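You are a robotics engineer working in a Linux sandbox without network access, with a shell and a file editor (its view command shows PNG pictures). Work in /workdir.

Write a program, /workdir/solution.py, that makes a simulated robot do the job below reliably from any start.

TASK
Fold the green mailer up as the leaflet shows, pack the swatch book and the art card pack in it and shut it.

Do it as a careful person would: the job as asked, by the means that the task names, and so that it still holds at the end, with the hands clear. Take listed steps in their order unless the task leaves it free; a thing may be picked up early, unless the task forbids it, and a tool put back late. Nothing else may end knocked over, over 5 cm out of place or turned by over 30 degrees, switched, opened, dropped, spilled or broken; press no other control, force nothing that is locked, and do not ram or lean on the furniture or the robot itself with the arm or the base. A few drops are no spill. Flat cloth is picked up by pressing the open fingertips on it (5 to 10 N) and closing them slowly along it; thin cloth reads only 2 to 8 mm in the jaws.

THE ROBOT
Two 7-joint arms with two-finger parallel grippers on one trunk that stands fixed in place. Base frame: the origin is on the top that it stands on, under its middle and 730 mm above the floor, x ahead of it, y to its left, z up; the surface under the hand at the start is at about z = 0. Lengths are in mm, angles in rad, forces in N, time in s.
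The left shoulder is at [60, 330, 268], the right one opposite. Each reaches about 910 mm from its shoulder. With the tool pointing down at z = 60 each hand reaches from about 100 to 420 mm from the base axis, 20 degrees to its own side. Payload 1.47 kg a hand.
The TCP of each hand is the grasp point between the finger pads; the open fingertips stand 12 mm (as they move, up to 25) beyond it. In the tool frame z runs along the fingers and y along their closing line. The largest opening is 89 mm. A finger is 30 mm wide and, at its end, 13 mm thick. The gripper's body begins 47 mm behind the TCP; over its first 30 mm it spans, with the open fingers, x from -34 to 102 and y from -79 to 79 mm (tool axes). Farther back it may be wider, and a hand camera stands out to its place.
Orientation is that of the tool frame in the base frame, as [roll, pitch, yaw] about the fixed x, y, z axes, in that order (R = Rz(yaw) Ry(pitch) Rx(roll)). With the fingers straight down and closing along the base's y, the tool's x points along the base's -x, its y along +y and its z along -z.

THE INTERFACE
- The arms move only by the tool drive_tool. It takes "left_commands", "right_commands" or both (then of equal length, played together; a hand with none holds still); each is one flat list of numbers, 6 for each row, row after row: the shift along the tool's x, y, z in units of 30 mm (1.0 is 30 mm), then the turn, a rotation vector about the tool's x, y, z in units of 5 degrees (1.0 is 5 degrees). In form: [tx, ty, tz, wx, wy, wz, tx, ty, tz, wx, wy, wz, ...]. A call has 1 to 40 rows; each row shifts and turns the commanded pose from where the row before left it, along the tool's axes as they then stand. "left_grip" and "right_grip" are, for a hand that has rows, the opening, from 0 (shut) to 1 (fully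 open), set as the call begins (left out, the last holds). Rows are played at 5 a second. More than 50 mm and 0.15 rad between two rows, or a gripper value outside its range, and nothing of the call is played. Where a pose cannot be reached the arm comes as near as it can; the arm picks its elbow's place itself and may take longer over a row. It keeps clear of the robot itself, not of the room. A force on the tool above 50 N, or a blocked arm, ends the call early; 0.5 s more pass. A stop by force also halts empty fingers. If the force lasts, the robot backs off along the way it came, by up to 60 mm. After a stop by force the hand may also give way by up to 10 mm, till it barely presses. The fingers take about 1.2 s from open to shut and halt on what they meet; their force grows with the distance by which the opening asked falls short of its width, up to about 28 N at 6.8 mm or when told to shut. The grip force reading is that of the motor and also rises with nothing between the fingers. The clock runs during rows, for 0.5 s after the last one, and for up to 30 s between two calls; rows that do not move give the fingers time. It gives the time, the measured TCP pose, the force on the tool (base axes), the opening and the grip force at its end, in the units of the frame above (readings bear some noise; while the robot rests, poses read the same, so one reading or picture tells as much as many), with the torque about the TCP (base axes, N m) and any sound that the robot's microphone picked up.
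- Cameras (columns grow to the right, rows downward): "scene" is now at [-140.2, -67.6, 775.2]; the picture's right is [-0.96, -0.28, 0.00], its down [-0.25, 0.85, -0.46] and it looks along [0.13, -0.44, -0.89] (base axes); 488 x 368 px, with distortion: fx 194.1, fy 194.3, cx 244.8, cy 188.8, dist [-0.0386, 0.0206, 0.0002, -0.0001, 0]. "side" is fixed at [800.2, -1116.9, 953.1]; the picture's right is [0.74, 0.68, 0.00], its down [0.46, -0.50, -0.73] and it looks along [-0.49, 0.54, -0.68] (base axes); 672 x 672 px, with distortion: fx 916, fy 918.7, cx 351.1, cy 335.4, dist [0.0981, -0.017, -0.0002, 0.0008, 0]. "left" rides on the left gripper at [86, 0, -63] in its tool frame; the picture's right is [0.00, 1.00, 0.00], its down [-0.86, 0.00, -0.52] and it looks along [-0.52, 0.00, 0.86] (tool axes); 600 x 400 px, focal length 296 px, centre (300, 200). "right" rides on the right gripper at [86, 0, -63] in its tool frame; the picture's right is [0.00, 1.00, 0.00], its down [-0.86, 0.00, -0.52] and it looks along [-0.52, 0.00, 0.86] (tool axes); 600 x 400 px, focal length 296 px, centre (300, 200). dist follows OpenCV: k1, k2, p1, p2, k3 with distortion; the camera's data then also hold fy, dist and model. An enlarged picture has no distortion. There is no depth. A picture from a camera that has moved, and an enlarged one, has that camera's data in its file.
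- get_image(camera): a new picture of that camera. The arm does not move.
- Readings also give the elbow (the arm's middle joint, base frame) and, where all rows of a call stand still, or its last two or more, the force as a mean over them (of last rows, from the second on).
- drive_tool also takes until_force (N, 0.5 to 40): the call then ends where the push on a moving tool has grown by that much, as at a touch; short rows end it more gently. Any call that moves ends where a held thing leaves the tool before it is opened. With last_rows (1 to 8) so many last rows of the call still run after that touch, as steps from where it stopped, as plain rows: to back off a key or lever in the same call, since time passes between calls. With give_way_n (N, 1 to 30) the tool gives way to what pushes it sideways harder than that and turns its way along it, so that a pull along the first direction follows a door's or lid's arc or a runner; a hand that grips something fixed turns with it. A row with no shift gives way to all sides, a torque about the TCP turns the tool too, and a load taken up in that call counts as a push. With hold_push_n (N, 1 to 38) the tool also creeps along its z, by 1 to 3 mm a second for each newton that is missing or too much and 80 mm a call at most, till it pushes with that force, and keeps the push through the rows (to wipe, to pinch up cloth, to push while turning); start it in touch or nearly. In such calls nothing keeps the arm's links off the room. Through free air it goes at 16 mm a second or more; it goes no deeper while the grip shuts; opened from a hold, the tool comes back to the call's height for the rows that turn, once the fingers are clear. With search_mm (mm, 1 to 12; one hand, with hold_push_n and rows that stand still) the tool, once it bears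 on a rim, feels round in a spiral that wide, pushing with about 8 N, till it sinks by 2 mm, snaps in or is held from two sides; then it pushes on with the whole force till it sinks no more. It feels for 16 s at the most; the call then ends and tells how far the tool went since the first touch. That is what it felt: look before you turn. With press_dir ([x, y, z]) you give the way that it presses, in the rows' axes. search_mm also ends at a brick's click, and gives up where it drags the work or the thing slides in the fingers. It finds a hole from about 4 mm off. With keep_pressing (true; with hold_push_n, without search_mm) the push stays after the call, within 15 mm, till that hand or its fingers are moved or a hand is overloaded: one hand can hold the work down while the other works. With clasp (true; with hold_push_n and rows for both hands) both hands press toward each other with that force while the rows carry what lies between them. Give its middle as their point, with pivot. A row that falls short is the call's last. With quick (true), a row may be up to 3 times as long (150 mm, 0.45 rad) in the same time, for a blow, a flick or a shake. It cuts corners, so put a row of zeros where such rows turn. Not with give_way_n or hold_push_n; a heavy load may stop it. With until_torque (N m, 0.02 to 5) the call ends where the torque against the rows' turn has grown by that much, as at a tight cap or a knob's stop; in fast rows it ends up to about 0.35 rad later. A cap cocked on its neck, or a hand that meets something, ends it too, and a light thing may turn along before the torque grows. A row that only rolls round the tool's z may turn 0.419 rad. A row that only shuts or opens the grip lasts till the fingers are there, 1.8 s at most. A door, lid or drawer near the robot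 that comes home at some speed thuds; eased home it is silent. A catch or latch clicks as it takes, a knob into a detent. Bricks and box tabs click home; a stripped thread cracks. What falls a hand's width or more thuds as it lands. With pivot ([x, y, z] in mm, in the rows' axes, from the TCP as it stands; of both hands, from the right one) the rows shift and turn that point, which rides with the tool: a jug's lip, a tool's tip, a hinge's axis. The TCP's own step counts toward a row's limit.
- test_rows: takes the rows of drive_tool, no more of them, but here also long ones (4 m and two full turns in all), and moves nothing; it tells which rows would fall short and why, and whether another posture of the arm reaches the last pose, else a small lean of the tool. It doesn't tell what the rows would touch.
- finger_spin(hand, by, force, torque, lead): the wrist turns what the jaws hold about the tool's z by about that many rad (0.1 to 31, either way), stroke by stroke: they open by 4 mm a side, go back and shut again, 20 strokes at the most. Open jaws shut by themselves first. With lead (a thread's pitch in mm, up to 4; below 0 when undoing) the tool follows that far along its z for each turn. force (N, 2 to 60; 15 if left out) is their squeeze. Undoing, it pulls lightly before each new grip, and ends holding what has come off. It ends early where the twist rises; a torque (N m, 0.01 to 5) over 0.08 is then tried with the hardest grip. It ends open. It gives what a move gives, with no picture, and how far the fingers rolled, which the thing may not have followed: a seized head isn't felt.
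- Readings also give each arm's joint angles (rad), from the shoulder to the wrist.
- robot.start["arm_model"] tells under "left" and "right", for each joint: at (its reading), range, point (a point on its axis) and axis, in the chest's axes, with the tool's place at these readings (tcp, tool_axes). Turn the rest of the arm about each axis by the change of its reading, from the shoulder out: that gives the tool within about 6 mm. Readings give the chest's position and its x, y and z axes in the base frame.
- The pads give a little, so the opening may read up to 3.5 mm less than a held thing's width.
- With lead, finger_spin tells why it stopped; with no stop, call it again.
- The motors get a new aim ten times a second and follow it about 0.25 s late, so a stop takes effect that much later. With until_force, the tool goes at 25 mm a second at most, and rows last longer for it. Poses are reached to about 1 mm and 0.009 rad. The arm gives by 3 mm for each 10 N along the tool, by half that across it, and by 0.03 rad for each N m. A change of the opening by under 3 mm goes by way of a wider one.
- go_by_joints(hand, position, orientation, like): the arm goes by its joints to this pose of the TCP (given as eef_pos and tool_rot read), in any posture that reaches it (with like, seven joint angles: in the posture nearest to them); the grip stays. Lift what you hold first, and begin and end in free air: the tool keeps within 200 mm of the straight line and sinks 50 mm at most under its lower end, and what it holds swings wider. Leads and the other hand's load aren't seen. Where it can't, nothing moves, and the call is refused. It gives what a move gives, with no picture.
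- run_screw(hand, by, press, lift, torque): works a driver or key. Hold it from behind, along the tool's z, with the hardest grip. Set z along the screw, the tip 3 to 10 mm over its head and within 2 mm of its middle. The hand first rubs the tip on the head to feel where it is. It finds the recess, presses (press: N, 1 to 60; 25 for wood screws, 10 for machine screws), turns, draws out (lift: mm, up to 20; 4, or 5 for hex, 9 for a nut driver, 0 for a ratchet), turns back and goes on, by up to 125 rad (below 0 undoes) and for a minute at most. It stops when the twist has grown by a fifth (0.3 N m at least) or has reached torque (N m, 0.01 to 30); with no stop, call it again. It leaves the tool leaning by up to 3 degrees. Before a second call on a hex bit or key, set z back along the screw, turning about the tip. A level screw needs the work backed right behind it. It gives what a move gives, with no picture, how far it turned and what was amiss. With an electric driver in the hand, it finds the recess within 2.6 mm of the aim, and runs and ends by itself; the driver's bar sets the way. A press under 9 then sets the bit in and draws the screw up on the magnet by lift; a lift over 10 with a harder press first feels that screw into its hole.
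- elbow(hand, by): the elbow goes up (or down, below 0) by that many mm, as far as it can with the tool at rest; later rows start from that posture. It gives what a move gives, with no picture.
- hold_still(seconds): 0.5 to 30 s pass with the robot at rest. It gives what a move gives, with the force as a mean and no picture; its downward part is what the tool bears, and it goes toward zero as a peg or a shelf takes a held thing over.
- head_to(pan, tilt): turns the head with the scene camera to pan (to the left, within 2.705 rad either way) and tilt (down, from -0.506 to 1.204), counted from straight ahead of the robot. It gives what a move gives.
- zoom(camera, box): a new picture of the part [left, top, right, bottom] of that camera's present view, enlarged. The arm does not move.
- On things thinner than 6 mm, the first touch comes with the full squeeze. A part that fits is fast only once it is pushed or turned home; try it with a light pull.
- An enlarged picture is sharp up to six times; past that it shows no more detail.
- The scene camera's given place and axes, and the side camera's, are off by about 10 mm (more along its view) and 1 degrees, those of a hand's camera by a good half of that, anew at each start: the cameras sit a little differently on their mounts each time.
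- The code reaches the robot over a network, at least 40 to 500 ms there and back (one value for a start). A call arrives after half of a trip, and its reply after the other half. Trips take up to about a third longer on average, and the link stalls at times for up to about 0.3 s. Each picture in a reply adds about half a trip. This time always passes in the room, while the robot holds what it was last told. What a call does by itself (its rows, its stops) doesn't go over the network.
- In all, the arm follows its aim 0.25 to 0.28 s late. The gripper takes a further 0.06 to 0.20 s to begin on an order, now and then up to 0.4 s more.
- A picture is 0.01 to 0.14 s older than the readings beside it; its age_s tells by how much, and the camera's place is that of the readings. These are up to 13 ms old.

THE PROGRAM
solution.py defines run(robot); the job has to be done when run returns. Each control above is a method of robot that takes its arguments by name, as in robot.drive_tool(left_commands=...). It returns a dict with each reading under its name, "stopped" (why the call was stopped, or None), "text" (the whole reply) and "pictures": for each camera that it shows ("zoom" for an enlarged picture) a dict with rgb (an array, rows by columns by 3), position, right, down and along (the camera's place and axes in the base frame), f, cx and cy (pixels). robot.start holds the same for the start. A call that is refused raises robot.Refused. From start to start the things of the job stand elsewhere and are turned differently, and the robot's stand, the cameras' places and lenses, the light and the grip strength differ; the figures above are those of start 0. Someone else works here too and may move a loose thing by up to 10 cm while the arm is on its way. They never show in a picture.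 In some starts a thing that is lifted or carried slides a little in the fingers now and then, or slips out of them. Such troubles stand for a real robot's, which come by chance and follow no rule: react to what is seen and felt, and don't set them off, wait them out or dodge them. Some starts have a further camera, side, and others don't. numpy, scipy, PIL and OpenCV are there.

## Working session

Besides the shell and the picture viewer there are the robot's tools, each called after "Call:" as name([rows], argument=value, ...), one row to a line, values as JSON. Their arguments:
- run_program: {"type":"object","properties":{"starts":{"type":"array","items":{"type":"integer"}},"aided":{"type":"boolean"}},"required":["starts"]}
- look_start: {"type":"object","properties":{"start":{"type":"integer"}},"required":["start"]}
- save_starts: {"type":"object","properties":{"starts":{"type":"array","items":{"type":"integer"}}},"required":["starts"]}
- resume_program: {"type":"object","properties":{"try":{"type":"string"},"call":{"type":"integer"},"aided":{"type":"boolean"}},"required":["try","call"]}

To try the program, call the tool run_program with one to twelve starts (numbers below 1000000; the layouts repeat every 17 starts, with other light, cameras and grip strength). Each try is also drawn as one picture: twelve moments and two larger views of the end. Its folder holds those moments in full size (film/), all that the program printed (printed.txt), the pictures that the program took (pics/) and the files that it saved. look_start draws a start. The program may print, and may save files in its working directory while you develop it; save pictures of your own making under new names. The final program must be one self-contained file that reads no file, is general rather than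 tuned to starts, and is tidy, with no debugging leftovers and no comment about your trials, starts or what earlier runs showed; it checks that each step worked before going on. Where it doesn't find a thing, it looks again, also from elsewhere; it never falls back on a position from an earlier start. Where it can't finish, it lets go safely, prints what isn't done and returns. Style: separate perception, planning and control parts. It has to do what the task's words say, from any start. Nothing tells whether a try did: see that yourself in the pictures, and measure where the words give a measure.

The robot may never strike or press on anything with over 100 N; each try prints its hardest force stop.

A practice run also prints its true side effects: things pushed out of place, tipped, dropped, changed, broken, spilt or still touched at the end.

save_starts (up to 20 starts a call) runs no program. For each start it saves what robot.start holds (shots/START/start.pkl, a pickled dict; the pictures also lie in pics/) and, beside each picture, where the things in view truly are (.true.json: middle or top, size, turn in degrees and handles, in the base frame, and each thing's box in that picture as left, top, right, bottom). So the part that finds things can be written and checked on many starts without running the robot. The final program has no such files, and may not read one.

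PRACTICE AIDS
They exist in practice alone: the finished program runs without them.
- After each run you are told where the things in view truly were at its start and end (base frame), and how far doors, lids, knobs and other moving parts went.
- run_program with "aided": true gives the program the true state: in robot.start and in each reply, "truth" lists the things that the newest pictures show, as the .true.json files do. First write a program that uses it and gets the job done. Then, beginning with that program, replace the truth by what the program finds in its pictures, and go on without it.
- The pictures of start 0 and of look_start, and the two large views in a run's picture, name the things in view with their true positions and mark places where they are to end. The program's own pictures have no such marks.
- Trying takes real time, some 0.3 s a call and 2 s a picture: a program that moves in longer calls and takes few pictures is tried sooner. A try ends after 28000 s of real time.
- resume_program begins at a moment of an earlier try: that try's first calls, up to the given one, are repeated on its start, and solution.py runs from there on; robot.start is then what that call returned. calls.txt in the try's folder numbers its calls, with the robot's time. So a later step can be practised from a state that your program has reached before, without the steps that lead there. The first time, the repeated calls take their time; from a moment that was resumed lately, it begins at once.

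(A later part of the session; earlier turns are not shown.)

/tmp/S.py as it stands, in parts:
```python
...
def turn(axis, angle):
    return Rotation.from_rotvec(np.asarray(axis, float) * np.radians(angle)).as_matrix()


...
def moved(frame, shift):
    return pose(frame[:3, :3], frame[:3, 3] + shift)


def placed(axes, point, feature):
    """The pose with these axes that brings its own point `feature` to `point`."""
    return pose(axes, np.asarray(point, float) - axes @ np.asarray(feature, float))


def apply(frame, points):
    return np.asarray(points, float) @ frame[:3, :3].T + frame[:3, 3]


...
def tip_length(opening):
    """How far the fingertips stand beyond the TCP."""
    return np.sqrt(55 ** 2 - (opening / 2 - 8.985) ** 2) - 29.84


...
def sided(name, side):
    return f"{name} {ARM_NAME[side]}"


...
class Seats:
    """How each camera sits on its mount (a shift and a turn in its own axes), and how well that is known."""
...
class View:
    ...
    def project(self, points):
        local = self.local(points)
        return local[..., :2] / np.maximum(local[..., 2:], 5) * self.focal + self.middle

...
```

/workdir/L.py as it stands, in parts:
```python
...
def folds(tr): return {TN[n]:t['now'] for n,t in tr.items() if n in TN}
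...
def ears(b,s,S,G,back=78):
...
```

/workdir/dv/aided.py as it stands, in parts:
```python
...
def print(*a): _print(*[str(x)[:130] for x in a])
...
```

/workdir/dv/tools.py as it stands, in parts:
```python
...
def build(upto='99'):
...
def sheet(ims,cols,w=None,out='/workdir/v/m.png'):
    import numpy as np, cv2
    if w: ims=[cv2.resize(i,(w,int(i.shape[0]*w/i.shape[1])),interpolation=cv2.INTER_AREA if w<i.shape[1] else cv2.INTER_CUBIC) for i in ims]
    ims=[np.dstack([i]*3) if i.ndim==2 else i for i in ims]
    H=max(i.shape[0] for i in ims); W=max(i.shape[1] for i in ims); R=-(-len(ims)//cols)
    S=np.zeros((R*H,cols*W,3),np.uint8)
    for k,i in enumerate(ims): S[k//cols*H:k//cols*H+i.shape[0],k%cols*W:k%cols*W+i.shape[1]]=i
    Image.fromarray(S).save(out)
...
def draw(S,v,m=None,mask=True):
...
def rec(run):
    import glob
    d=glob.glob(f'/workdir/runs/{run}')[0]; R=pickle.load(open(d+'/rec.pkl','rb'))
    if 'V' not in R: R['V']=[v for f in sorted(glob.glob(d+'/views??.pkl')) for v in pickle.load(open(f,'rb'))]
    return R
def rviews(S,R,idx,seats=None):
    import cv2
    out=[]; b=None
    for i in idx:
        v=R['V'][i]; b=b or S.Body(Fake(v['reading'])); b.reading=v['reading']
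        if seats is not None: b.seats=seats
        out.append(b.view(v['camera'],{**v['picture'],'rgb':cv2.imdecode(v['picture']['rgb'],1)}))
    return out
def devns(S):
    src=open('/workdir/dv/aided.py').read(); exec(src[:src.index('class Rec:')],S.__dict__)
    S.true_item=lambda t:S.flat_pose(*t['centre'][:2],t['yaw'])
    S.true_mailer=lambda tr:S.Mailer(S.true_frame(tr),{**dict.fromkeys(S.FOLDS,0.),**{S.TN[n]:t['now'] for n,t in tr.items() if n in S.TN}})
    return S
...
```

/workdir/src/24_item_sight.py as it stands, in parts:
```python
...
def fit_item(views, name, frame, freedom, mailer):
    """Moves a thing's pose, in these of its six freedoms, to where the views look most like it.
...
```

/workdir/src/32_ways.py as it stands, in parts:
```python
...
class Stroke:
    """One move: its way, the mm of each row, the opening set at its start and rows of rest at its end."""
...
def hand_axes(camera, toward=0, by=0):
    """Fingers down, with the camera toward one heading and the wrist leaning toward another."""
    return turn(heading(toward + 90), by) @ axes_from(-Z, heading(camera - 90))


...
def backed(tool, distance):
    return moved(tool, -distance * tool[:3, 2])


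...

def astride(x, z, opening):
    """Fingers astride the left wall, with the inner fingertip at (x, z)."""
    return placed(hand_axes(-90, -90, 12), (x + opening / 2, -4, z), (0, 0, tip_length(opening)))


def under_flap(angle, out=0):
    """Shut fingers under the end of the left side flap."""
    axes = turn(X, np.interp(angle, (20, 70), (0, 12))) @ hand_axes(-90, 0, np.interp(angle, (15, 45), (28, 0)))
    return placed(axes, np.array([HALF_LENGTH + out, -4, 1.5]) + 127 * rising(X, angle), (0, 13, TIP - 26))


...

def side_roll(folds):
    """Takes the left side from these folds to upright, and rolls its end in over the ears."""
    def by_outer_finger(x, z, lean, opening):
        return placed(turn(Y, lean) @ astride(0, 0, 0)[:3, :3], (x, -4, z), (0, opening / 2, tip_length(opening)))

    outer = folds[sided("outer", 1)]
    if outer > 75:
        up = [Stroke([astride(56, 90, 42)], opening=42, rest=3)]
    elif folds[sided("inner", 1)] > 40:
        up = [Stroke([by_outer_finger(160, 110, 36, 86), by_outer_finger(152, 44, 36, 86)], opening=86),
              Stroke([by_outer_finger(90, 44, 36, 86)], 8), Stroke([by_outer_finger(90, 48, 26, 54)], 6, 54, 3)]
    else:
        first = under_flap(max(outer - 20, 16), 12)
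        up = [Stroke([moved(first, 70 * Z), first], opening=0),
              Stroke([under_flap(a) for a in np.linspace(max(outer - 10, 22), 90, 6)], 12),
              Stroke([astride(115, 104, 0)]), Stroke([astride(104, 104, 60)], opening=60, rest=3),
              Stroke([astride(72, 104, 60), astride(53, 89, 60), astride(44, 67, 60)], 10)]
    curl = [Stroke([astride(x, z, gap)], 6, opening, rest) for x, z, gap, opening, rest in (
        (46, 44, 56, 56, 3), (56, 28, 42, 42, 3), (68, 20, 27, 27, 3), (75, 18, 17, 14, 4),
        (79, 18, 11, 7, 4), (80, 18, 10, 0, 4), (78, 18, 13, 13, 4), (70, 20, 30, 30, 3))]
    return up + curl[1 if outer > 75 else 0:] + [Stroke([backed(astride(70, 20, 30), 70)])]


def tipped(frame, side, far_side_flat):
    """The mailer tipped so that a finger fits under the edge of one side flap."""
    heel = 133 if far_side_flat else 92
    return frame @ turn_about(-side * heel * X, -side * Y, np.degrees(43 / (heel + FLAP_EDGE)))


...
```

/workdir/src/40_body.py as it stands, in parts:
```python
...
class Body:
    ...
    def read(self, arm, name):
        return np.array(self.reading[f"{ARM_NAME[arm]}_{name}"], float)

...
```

```bash
cd /workdir
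cat dv/tools.py | head -110; grep -A14 "roll the right" runs/080_start3/log.txt | sed -n 9,24p | cut -c1-130
```

```text
import sys, glob, pickle, json, time
sys.path.insert(0,'/workdir')
from PIL import Image
def build(upto='99'):
    g={}
    import types
    m=types.ModuleType('S'); sys.modules['S']=m
    src=''.join(open(f).read() for f in sorted(glob.glob('/workdir/src/*.py')) if f.split('/')[-1][:2]<=upto)
    open('/tmp/S.py','w').write(src)
    exec(compile(src,'/tmp/S.py','exec'),m.__dict__)
    import numpy as np; np.set_printoptions(precision=2,suppress=True,linewidth=200)
    m.BARE_ROOM=m.Room(np.array([-900*m.Z]),np.ones(1),np.array([-900*m.Z]),465,0)
    return m
def start(k): return pickle.load(open(f'/workdir/shots/{k}/start.pkl','rb'))
def sheet(ims,cols,w=None,out='/workdir/v/m.png'):
    import numpy as np, cv2
    if w: ims=[cv2.resize(i,(w,int(i.shape[0]*w/i.shape[1])),interpolation=cv2.INTER_AREA if w<i.shape[1] else cv2.INTER_CUBIC) for i in ims]
    ims=[np.dstack([i]*3) if i.ndim==2 else i for i in ims]
    H=max(i.shape[0] for i in ims); W=max(i.shape[1] for i in ims); R=-(-len(ims)//cols)
    S=np.zeros((R*H,cols*W,3),np.uint8)
    for k,i in enumerate(ims): S[k//cols*H:k//cols*H+i.shape[0],k%cols*W:k%cols*W+i.shape[1]]=i
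    Image.fromarray(S).save(out)
class Fake:
    def __init__(s,r): s.start=r
def views(S,f):
    out=[]; b=None
    for v in pickle.load(open(f,'rb')):
        b=b or S.Body(Fake(v['reading'])); b.reading=v['reading']; out.append(b.view(v['camera'],v['picture']))
    return out
def draw(S,v,m=None,mask=True):
    import numpy as np, cv2
    im=v.rgb.astype(np.uint8).copy()
    if mask:
        for M,col in(((v.robot_depth<1e4),(255,0,255)),(v.green>S.GREEN,(255,255,0))):
            cv2.drawContours(im,cv2.findContours(M.astype(np.uint8),cv2.RETR_LIST,cv2.CHAIN_APPROX_NONE)[0],-1,col,1)
    if m is not None:
        for n,F in zip(S.PANELS,m.frames()):
            cv2.polylines(im,[np.round(v.project(S.PANELS[n].outline@F[:3,:2].T+F[:3,3]+1.5*F[:3,2])*16).astype(np.int32)],True,(255,0,0),1,cv2.LINE_AA,4)
    return im
def truth0(k):
    T={}
    for f in glob.glob(f'/workdir/shots/{k%17}/pics/*.true.json'):
        d=json.load(open(f))
        for t in (d if isinstance(d,list) else d.get('things',d)): T[t['name']]=t
    return T
def surveys(): return sorted(glob.glob('/workdir/runs/06[78]_*/views.pkl'))
def num(f): return int(f.split('_start')[1].split('/')[0])
def terms(S,arm,q,room):
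    import numpy as np
    _,tcp,_,P=S.kinematics(arm,q); c,r=S.arm_balls(arm,q); a,s,u=(P[:,3]*[1,arm,1]).T
    return dict(quad=2*(np.hypot(np.maximum(c[...,0]+60,0),np.maximum(465-abs(c[...,1]),0))-r).min(1),ez=u-380,lim=300*np.minimum(q-S.JOINT_LOW,S.JOINT_HIGH-q).min(1)-12,q6=200*q[:,5],
      mast=S.capsule_gap(c,r,S.MAST),col=S.capsule_gap(c[:,-10:],r[-10:],[S.column(-arm)]),stand=2*S.stand_gap(c,r,room),q4=300*(3.06-q[:,3]),own=1.5*((np.linalg.norm(c[:,:2,None]-c[:,None,18:],axis=3)-r[:2,None]-r[18:]).min((1,2))-44),other=2*S.ball_gap(c[:,:-2],r[:-2],room.other_centres,room.other_radii)-26)
def hterms(S,way,room):
    import numpy as np
    P=np.array(S.subdivided(way,30,0.2)); c,r=S.hand_balls(P[:,:3,:3],P[:,:3,3],room.opening)
    return {k:round(v.min()) for k,v in dict(mast=S.capsule_gap(c,r,S.MAST+[S.column(1),S.column(-1)]),stand=S.stand_gap(c,r,room),floor=(c[...,2]-r).min(1)-25,things=S.ball_gap(c,r,room.things,0),other=S.ball_gap(c,r,room.other_centres,room.other_radii)).items() if v.min()<30}
def explain(S,arm,joints,tool,way,room,height,barred):
    import numpy as np
    print('  from',tool[:3,3].round(),'to',way[0][:3,3].round(),way[0][:3,2].round(1),'x',way[0][:3,0].round(1))
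    for e in S.side_ways(arm,way[0],height)[:3]:
        e=e[::-1]; E=S.postures(arm,e[0])
        if not len(E): print('  no posture'); continue
        m=S.way_margin(arm,E,e+way,room)[0]; k=m.argmax(); Q,miss=S.track(arm,E[k:k+1],e+way); t=terms(S,arm,Q[:,0],room)
        print('  own',round(m[k]),{a:(round(v.min()),int(v.argmin())) for a,v in t.items() if v.min()<30},len(Q),'hand',hterms(S,e,room),'swing',round(S.swing_margin(arm,joints,E[k:k+1],room)[0]))
def rec(run):
    import glob
    d=glob.glob(f'/workdir/runs/{run}')[0]; R=pickle.load(open(d+'/rec.pkl','rb'))
    if 'V' not in R: R['V']=[v for f in sorted(glob.glob(d+'/views??.pkl')) for v in pickle.load(open(f,'rb'))]
    return R
def rviews(S,R,idx,seats=None):
    import cv2
    out=[]; b=None
    for i in idx:
        v=R['V'][i]; b=b or S.Body(Fake(v['reading'])); b.reading=v['reading']
        if seats is not None: b.seats=seats
        out.append(b.view(v['camera'],{**v['picture'],'rgb':cv2.imdecode(v['picture']['rgb'],1)}))
    return out
def devns(S):
    src=open('/workdir/dv/aided.py').read(); exec(src[:src.index('class Rec:')],S.__dict__)
    S.true_item=lambda t:S.flat_pose(*t['centre'][:2],t['yaw'])
    S.true_mailer=lambda tr:S.Mailer(S.true_frame(tr),{**dict.fromkeys(S.FOLDS,0.),**{S.TN[n]:t['now'] for n,t in tr.items() if n in S.TN}})
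    return S
def etruth(S,e):
    tr={n:e['truth'][n] for n in e['fresh']}
    if 'green mailer' not in tr: return None,{}
    return S.true_frame(tr),{S.TN[n]:t['now'] for n,t in tr.items() if n in S.TN}
def marks(S,v,m):
    import numpy as np, cv2
    im=v.rgb.astype(np.uint8).copy(); F=m.frames(); e,l=S.expected_marks(v,F,S.silhouette(v,F),np.ones(17,bool))
    im=cv2.resize(im,None,fx=2,fy=2,interpolation=cv2.INTER_CUBIC)
    for M,c in((e,(255,0,0)),(l,(0,200,255))):
        for p in M.pixels: cv2.circle(im,tuple(np.round((p*2+.5)*16).astype(int)),16,c,-1,cv2.LINE_AA,4)
    return im
def sviews(S,f,seats):
    out=[]; b=None
    for v in pickle.load(open(f,'rb')):
        b=b or S.Body(Fake(v['reading'])); b.reading=v['reading']; b.seats=seats; out.append(b.view(v['camera'],v['picture']))
    return out
def calibrated(S,f,idx=(1,3,5,6,7,8,9)):
    seats=S.Seats(); V=sviews(S,f,seats); V=[V[i] for i in idx]; m,q=S.find_blank(V)
    fit=S.MailerFit(V,m,[15,15,5]+[.01]*16); fit.refine((24,16,12,8,6,4,3,3),True); return V,fit.mailer
def rseats(S,R):
    seats=S.Seats(); e=R['events'][0]; V=rviews(S,R,e['views'],seats); F=S.true_frame({n:e['truth'][n] for n in e['fresh']})
    S.MailerFit(V,S.Mailer(F),[.3,.3,.2]+[.01]*16).refine((24,16,12,8,6,4,3,3),True)
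    for e in [e for e in R['events'] if e['kind']=='observe' and e['step'].startswith('bring')][-2:]:
        F,_=etruth(S,e); S.MailerFit(rviews(S,R,e['views'],seats),S.Mailer(F),[.3,.3,.2]+[.01]*16).refine((12,8,6,4,3,3),True)
    return seats
335  roll the right drive r p[242, -44, 52] w42 F[0, -1, 0][0, 1, 2]  
336  roll the right drive r p[244, -48, 46] w27 F[0, -2, 0][-1, 2, 3]  
337  roll the right drive r p[244, -48, 46] w20 F[1, -4, -2][-3, 3, 9]  
338  roll the right drive r p[244, -48, 46] w20 F[1, -4, -1][-4, 2, 11]  
339  roll the right drive r p[244, -48, 46] w20 F[2, -3, -1][-4, 2, 13]  
340  roll the right drive r p[244, -48, 47] w18 F[2, 0, -1][-3, 4, 10]  
341  roll the right drive r p[243, -52, 44] w30 F[0, -1, 0][1, 1, 0]  
342  roll the right drive r p[256, -49, 113] w29 F[0, 0, 0][0, 1, 0]  
343  roll the right drive r p[239, -54, 104] w12 F[-1, 0, 2][3, -3, 3]  
344  roll the right drive r p[239, -54, 89] w6 F[0, 2, -1][-2, -2, 7] stopped in row 8 (right hand): the force on the tool changed
345  roll the right drive r p[239, -51, 90] w0 F[-1, 1, -1][-5, -3, 17]  
346  roll the right drive r p[239, -50, 90] w0 F[0, 1, 0][-8, -7, 26]  
347  roll the right drive r p[239, -49, 89] w0 F[1, 1, -1][-9, -6, 28]  
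348  roll the right drive r p[238, -52, 107] w0 F[-1, 0, 0][0, 0, 1] stopped in row 3 (right hand): the held thing left the tool; 
349  roll the right drive r p[237, -54, 150] w0 F[0, 0, 0][-1, 0, 0]  
350  roll the right go_by r p[359, -188, 381] w0 F[1, 0, -1][0, 0, 0]  
```

```bash
cd /workdir; awk '/^== s11/{f=1} f' runs/080_start9/log.txt | awk '/^== s12/{f=1} f' | cut -c1-170 | head -40; echo; grep -E "WIDE|DEV|short|blocked|^==" runs/080_start0/log.txt | head -24 | cut -c1-260
```

```text
== s12 @311 roll the right side in F31 (215,29,105) fel89 fr88 il91 tl89 ol90 bel89 ba84 fer89 ir90 li3 tr90 
338  pack the swatc drive l p[291, 52, 50] w3 F[0, 0, 0][0, 0, 0]  
339  pack the swatc drive l p[292, 52, 50] w44 F[0, 0, 0][0, 1, 0]  
340  pack the swatc drive l p[325, 64, 134] w44 F[0, -1, -1][0, 0, 0]  
341  pack the swatc go_by l p[359, 188, 381] w44 F[0, 0, 0][0, 0, 0]  
-- e36 observe  s0.97 -0.3,0.5,-0.0   5s
345  pack the swatc go_by r p[109, -599, 156] w0 F[-1, -1, 0][1, 0, 0]  
346  pack the swatc drive r p[108, -600, 140] w72 F[0, 1, 1][0, 0, -1]  
-- e37 look_at_item  swa -0.4,-1.4,-0.4  2s
348  pack the swatc drive r p[106, -600, 61] w72 F[1, -1, 0][1, 0, 0]  
-- e38 look_at_item  swa none !! 2s
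== s13 @337 pack the swatch book F2 (236,0,90) tl89 li3 fel89 ol90 il91 bel89 fr88 ba84 TROUBLE the swatch book is not where it was v87
353  pack the swatc drive r p[106, -601, 61] w82 F[0, 0, 0][0, 0, 0]  
354  pack the swatc drive r p[108, -618, 134] w82 F[0, 0, -1][0, 0, 0]  
355  pack the swatc drive r p[109, -616, 173] w82 F[0, 0, -1][0, 0, 0]  
356  pack the swatc go_by r p[359, -189, 381] w82 F[0, 1, 0][0, -1, 0]  
-- e39 observe  s0.96 -0.3,0.5,-0.1   5s
-- e40 find_missing  swa none art -0.2,-2.9,0.2  3s
371  pack the swatc go_by l p[258, 388, 311] w44 F[0, 1, 0][0, 0, 0]  
374  pack the swatc go_by l p[359, 187, 380] w44 F[0, 0, 0][0, 0, 1]  
-- e41 find_missing  swa none art -0.2,-2.9,0.2  1s
375  pack the swatc go_by r p[258, -388, 311] w82 F[0, 0, 0][1, 0, 0]  
378  pack the swatc go_by r p[359, -187, 381] w82 F[0, -1, -1][0, 0, -1]  
-- e42 find_missing  swa 0.2,-0.8,-0.4 art -0.2,-2.9,0.2  2s
379  pack the swatc go_by r p[105, -599, 156] w82 F[0, 1, 0][0, 0, 0]  
380  pack the swatc drive r p[106, -599, 141] w72 F[0, -1, 0][-1, 0, 0]  
-- e43 look_at_item  swa -0.4,-1.2,-0.3  2s
382  pack the swatc drive r p[104, -600, 60] w72 F[-1, -1, 0][0, 0, 0]  
-- e44 look_at_item  swa none !! 2s
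== s14 @378 pack the swatch book F2 (236,0,90) tl89 li3 fel89 ol90 il91 bel89 fr88 ba84 TROUBLE the swatch book is not where it was v107
387  pack the swatc drive r p[104, -600, 61] w82 F[1, 0, 0][0, -1, 0]  
388  pack the swatc drive r p[106, -617, 133] w82 F[0, -1, 0][0, -1, -1]  
389  pack the swatc drive r p[107, -616, 173] w82 F[0, 0, 0][0, -1, 0]  
390  pack the swatc go_by r p[359, -187, 382] w82 F[1, 0, 0][0, 0, 0]  
-- e45 observe  s0.97 -0.2,0.4,-0.1   6s
-- e46 find_missing  swa none art -0.2,-2.9,0.2  5s
405  pack the swatc go_by l p[257, 388, 312] w44 F[0, 0, 0][0, 0, -1]  
408  pack the swatc go_by l p[359, 188, 380] w44 F[0, 0, 0][1, 0, 1]  
-- e47 find_missing  swa none art -0.2,-2.9,0.2  1s
409  pack the swatc go_by r p[258, -389, 312] w82 F[0, 0, 0][0, -1, 0]  

3 WIDE459[0.2, -0.4, 0.0, 2.0, 0.3, 1.7, 1.1] find the maile go_by r p[359, -187, 381] w89 F[1, 0, 0][0, 0, 0]  
== s0 @0 find the mailer and th F1 (239,-383,114)  
42  put the things drive l p[24, -120, 155] w72 F[0, 0, 0][0, 0, 0]  left hand out of reach, approached as far as the arm can: row 9 (row 9: the arm would meet the other arm; short by 8.0 mm and 0.0 rad)
43  put the things drive l p[24, -121, 154] w72 F[0, 0, 1][0, 0, 0]  left hand out of reach, approached as far as the arm can: row 1 (row 1: the arm would meet the other arm; short by 15.0 mm and 0.0 rad)
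== s1 @18 put the things aside F1 (239,-383,114)  TROUBLE the left hand fell short v14
48  put the things drive l p[29, -130, 216] w82 F[0, 1, 0][0, 0, 1]  left hand out of reach, approached as far as the arm can: row 7 (row 7: the arm would meet the other arm; short by 11.0 mm and 0.0 rad)
49  put the things drive l p[29, -130, 216] w82 F[0, 1, 1][-1, 0, 0]  left hand out of reach, approached as far as the arm can: row 1 (row 1: the arm would meet the other arm; short by 7.0 mm and 0.0 rad)
50  put the things drive l p[29, -130, 216] w82 F[0, -1, 1][-1, 0, 0]  left hand out of reach, approached as far as the arm can: row 1 (row 1: the arm would meet the other arm; short by 7.0 mm and 0.0 rad)
51  put the things drive l p[29, -130, 216] w82 F[-1, 1, -1][1, 0, 0]  left hand out of reach, approached as far as the arm can: row 1 (row 1: the arm would meet the other arm; short by 6.0 mm and 0.0 rad)
52  put the things drive l p[29, -130, 216] w82 F[0, 2, -1][0, 0, 0]  left hand out of reach, approached as far as the arm can: row 1 (row 1: the arm would meet the other arm; short by 6.0 mm and 0.0 rad)
53  put the things drive l p[29, -130, 216] w82 F[-1, 0, 0][1, 0, -1]  left hand out of reach, approached as far as the arm can: row 1 (row 1: the arm would meet the other arm; short by 6.0 mm and 0.0 rad)
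66  put the things drive l p[25, -121, 157] w72 F[0, 0, 0][0, 0, 0]  left hand out of reach, approached as far as the arm can: row 9 (row 9: the arm would meet the other arm; short by 8.0 mm and 0.0 rad)
67  DEV1.8[2.6, 0.4, -1.1, 2.0, 0.5, 1.2, 0.1] put the things drive l p[19, -125, 140] w72 F[0, 0, 0][0, -1, 0]  
70  put the things drive l p[18, -124, 91] w72 F[0, 0, 0][-1, 0, 0]  left hand out of reach, approached as far as the arm can: row 3 (row 3: the arm would meet the robot's body; short by 22.0 mm and 0.0 rad)
75 WIDE492[1.8, -0.3, -1.1, 2.7, -0.3, 0.8, 0.6] put the things drive l p[256, 131, 60] w54 F[1, 0, 0][0, 0, 1] stopped in row 29 (left hand): the arm was blocked (forearm  
76 WIDE476[1.7, -0.3, -1.0, 2.7, -0.2, 0.8, 0.5] put the things elbow l p[257, 132, 60] w54 F[0, 0, -1][0, 0, 0]  
== s2 @62 put the things aside F1 (239,-383,114)  TROUBLE stopped in row 29 (left hand): the arm was blocked (forearm on something outside) v23
82 WIDE492[1.6, -0.3, -0.9, 2.7, -0.3, 0.9, 0.5] put the things drive l p[266, 127, 93] w64 F[0, 0, -2][0, 0, 0] stopped in row 7 (left hand): the arm was blocked (forearm o 
83 WIDE477[1.4, -0.3, -0.7, 2.7, -0.2, 0.9, 0.5] put the things elbow l p[266, 127, 93] w64 F[0, 0, -1][0, 0, 0]  
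109 WIDE460[-0.2, -0.4, 0.0, 3.0, -0.0, 0.8, -0.1] put the things drive l p[260, 366, 61] w54 F[0, 0, 0][1, -1, 0]  
111 WIDE460[-0.2, -0.5, 0.0, 3.0, -0.0, 0.8, -0.1] put the things drive l p[257, 365, 61] w54 F[0, 0, 0][0, 0, 0]  
112 WIDE462[-0.2, -0.3, 0.0, 3.0, -0.1, 0.7, -0.1] put the things drive l p[256, 365, 31] w54 F[0, 0, 0][0, -1, 0] stopped in row 9 (left hand): the force on the tool changed  
113 WIDE462[-0.2, -0.3, 0.0, 3.0, -0.1, 0.7, -0.1] put the things drive l p[256, 365, 31] w67 F[0, 0, 0][0, 1, 0]  
== s3 @101 put the things aside F1 (239,-383,114)  
```

```bash
cd /workdir; python3 - <<'E'
s=open('src/32_ways.py').read()
a=s.index("def astride(x, z, opening):"); b=s.index("def under_flap")
s=s[:a]+'''def astride(x, z, opening, lean=0):
    """Fingers astride the left wall and leaning outward, with the inner fingertip at (x, z)."""
    return placed(turn(Y, lean) @ hand_axes(-90, -90, 12), (x, -4, z), (0, -opening / 2, tip_length(opening)))


'''+s[b:]
a=s.index("def side_roll(folds):"); b=s.index("def tipped")
s=s[:a]+'''def side_roll(folds):
    """Takes the left side from these folds to upright, and rolls its end in over the ears.

    The inner finger bends the end down close to the rim, which forces the rim flat and the ears under it.
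    The fingers close while they rise, so that the tabs slide over the base, and then draw them into the slots."""
    outer = folds[sided("outer", 1)]
    if outer > 75:
        up = [Stroke([astride(54, 90, 44, 20)], opening=44, rest=3)]
    elif folds[sided("inner", 1)] > 25:
        up = [Stroke([astride(100, 160, 86, 36), astride(92, 95, 86, 36)], opening=86),
              Stroke([astride(22, 95, 86, 36)], 8), Stroke([astride(46, 78, 52, 30)], 6, 52, 3)]
    else:
        first = under_flap(max(outer - 20, 16), 12)
        up = [Stroke([moved(first, 70 * Z), first], opening=0),
              Stroke([under_flap(a) for a in np.linspace(max(outer - 10, 22), 90, 6)], 12),
              Stroke([astride(115, 104, 0)]), Stroke([astride(104, 104, 60)], opening=60, rest=3),
              Stroke([astride(72, 104, 60, 10), astride(54, 90, 60, 22), astride(46, 73, 60, 30)], 10)]
    curl = [Stroke([astride(x, z, gap, lean)], 4, opening, rest) for x, z, gap, lean, opening, rest in (
        (58, 70, 38, 30, 38, 2), (70, 67, 23, 30, 22, 2), (70.5, 53, 21, 22, None, 0), (70, 40, 21, 10, None, 0),
        (64, 18, 28, 0, 28, 2), (70, 15, 21, 0, 19, 2), (78, 23, 11, 0, 8, 2), (78, 15, 11, 0, None, 0),
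        (70, 15, 30, 0, 30, 3))]
    return up + curl + [Stroke([backed(astride(70, 15, 30), 75)])]


'''+s[b:]
open('src/32_ways.py','w').write(s)
E
cat > /tmp/a.py <<'E'
import sys; sys.path.insert(0,'/workdir/dv')
from tools import *
import numpy as np, cv2
S=devns(build('59'))
R=rec('080_start9'); e=R['events'][38]; seats=S.Seats(); seats.values=e['seats']
V=rviews(S,R,R['events'][37]['views']+e['views'],seats)
known=e['items']['swatch book']
ims=[]
for v in V:
    fr,l=S.fit_item([v],'swatch book',known,S.LYING,None); print(l,fr[:3,3])
    im=draw(S,v,None); 
    for p in v.project(S.apply(fr,S.ITEM_POINTS)): cv2.circle(im,tuple(int(x) for x in p),1,(0,255,255),-1)
    ims.append(im)
sheet(ims,2)
E
export OMP_NUM_THREADS=1 OPENBLAS_NUM_THREADS=1; python3 /tmp/a.py; cat src/24_item_sight.py
```

```text
0.8860298195062282 [ 104.8 -595.2    0. ]
0.7242007863850217 [ 104.1  -596.68    0.  ]
# ======================================================================================
# Perception: the things that go in it
# ======================================================================================
# Each is known by a sketch of its printed top, which is compared in redness and in shade.

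def oblong(x0, x1, y0, y1):
    return [(x0, y0), (x1, y0), (x1, y1), (x0, y1)]


PRINTS = {
    "swatch book": [((125, 55, 35), oblong(-46, 46, -26, 26)), ((215, 205, 195), oblong(-18.5, 39, -8.3, 8.3)),
                    ((175, 165, 158), oblong(-14, 34, -3.5, 2.5)), ((170, 120, 45), oblong(-38.5, -31.5, -3.5, 3.5))],
    "art card pack": [((215, 205, 195), oblong(-46, 46, -27, 27)), ((175, 165, 162), oblong(-42, -10, -23.5, 24)),
                      ((180, 171, 163), oblong(-1, 40, 4, 13)), ((180, 171, 163), oblong(1, 38, -10.5, -5.5)),
                      ((70, 72, 85), [(-32, 20), (-21.5, 21), (-20, 16), (-25, 12), (-30, 15)]),
                      ((120, 58, 42), [(-31, 14), (-20, 12), (-17, 5), (-20.5, 5), (-17.5, -5), (-16, -21.5),
                                       (-36.5, -21.5), (-35, -5), (-31.5, 4.5), (-36, 8)])]}
SIDE_COLOURS = {"swatch book": (48, 42, 28), "art card pack": (150, 138, 118)}
TABLE_COLOUR = (160, 153, 146)
PRINT_GRID = np.stack([*np.meshgrid(np.arange(-51.0, 52), np.arange(-32.0, 33)), np.full((65, 103), ITEM_SIZE[2])], -1)
LIKENESS = 0.78
LYING, HELD, ANYHOW = [0, 1, 5], [0, 1, 3, 4], [0, 1, 2, 3, 4, 5]


def sketch(name, size, yaw=0, step=1.0, eye=1e4 * Z, ground=TABLE_COLOUR):
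    """A thing as it looks from `eye`, drawn in the plane of its top, and each pixel's share of it and its margin."""
    top = np.array(PRINTS[name][0][1], np.float32)
    bottom = top + (eye[:2] - top) * ITEM_SIZE[2] / max(eye[2], 30)
    sides = cv2.convexHull(np.vstack([top, bottom]).astype(np.float32))[:, 0]
    picture = np.full((4 * size[1], 4 * size[0], 4), (*TABLE_COLOUR, 0), np.float32)
    for colour, outline in [(ground, oblong(-53, 53, -34, 34)), (SIDE_COLOURS[name], sides)] + PRINTS[name]:
        fill(picture, 4 * np.array(outline) @ turn(Z, yaw)[:2, :2].T / step + 2 * np.array(size) - 0.5, (*colour, 1))
    picture = cv2.resize(picture, size, interpolation=cv2.INTER_AREA)
    return picture[..., :3], picture[..., 3]


def traits(rgb, valid, blur, step=1.0, floor=-0.1):
    """Redness and local shade of a picture from above, smoothed over its valid part."""
    def smooth(values, width):
        total = cv2.GaussianBlur(np.dstack([np.nan_to_num(values) * valid, valid]), (0, 0), width / step)
        return total[..., 0] / (total[..., 1] + 1e-4)

    light = rgb.sum(-1) + 40
    shade = np.log(light)
    return [smooth(np.maximum((rgb[..., 0] - rgb[..., 1]) / light, floor), blur), (smooth(shade, blur) - smooth(shade, 9)) / 4]


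def in_plain_view(view, points, mailer):
    """1 for the points that neither the robot nor the mailer hides, else 0."""
    flat = points.reshape(-1, 3)
    free = view.shows(flat) & (sample(view.robot_depth, view.project(flat)) > norm(flat - view.place, axis=1) + 30)
    if mailer is not None and max(mailer.folds.values()) > 5:
        free[free] = ~is_behind_card(view, mailer.frames(), flat[free], -1)
    return free.reshape(points.shape[:-1]).astype(np.float32)


def item_candidates(view, name, low, high, mailer, count=3, step=4.0):
    """The level poses within bounds in x and y at which the view looks most like a thing."""
    def summed(values, kernel):
        return cv2.filter2D(values, -1, kernel, borderType=cv2.BORDER_CONSTANT)

    xs, ys = (np.arange(low[k] - 50, high[k] + 50, step) for k in (0, 1))
    grid = np.stack([*np.meshgrid(xs, ys), np.full((len(ys), len(xs)), ITEM_SIZE[2])], -1)
    shown = view.shows(grid)
    if shown.sum() < 100:
        return []
    grid = grid[shown.any(1)][:, shown.any(0)]
    valid = in_plain_view(view, grid, mailer)
    red, shade = traits(sample(view.rgb, view.project(grid)), valid, 3, step, 0)
    red, shade, scores = red * valid, shade * valid, []
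    for yaw in range(0, 360, 15):
        picture, share = sketch(name, (31, 31), yaw, step)
        own_red, own_shade = traits(picture, share, 3, step)
        own_red, own_shade = (own_red - (own_red * share).sum() / share.sum()) * share, own_shade * share
        area = summed(valid, share) + 1e-3
        mean = summed(red, share) / area
        common = summed(red, own_red) - mean * summed(valid, own_red) + summed(shade, own_shade)
        variance = np.maximum(summed(red ** 2 + shade ** 2, share) - area * mean ** 2, 0)
        scores.append(2 * common / (variance + (own_red ** 2 + own_shade ** 2).sum()))
    best, yaws, found = np.max(scores, 0), 15 * np.argmax(scores, 0), []
    for _ in range(count):
        row, col = np.unravel_index(best.argmax(), best.shape)
        if best[row, col] > 0.3:
            found.append(flat_pose(*grid[row, col, :2], yaws[row, col]))
        cv2.circle(best, (int(col), int(row)), 6, 0, -1)
    return found


def sketch_like(view, name, frame, valid):
    """The sketch of a thing as a view would show it, on ground of the colour that is seen round it."""
    draw = partial(sketch, name, valid.shape[::-1], eye=apply(inv(frame), view.place))
    seen, picture = sample(view.rgb, view.project(apply(frame, PRINT_GRID))), draw()[0]
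    is_top = (np.abs(PRINT_GRID) < ITEM_SIZE / 2)[..., :2].all(-1) & (valid > 0)
    is_ground = (picture == TABLE_COLOUR).all(-1) & (valid > 0)
    if min(is_top.sum(), is_ground.sum()) < 50:
        return picture
    gain = picture[is_top].mean() / (seen[is_top].mean() + 1)
    return draw(ground=(gain * np.median(seen[is_ground], 0)).tolist())[0]


def fit_item(views, name, frame, freedom, mailer):
    """Moves a thing's pose, in these of its six freedoms, to where the views look most like it.

    Gives the pose and the likeness there, which is 1 at best."""
    def centred(rgb, valid):
        return [((trait - np.average(trait, weights=valid)) * valid).ravel() for trait in traits(rgb, valid, blur)]

    def shifted(change):
        return frame @ small_motion(change @ np.eye(6)[freedom])

    def misses(change):
        points = apply(shifted(change), PRINT_GRID)
        return np.concatenate([seen / max(norm(seen), 0.4 * norm(own)) - unit(own) for view, valid, owns in showing
                               for seen, own in zip(centred(sample(view.rgb, view.project(points)), valid), owns)])

    for blur in (4, 2, 1.3):
        showing = []
        for view in views:
            valid = in_plain_view(view, apply(frame, PRINT_GRID), mailer)
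            if valid.mean() > 0.5:
                showing.append((view, valid, centred(sketch_like(view, name, frame, valid), valid)))
        if not showing:
            return frame, 0.0
        steps = 0.4 * blur * np.eye(len(freedom))
        for _ in range(3):
            effects = np.column_stack([misses(step) - misses(-step) for step in steps]) / (0.8 * blur)
            change = np.linalg.solve(effects.T @ effects + 1e-5 * np.eye(len(steps)), -effects.T @ misses(0 * steps[0]))
            frame = shifted(np.clip(1.2 * change, -1.5 * blur, 1.5 * blur))
        likeness = 1 - np.mean(misses(0 * steps[0]) ** 2) * valid.size / 2
        if likeness < 0.5:
            break
    return frame, likeness


def find_item(views, name, low, high, mailer):
    """The pose of a thing that lies within bounds in x and y, or None."""
    best = (None, LIKENESS)
    for view in views:
        fits = [fit_item([view], name, frame, LYING, mailer) for frame in item_candidates(view, name, low, high, mailer)]
        best = max([best, *fits], key=lambda fit: fit[1])
        if best[1] > LIKENESS + 0.08:
            break
    return best[0]
```

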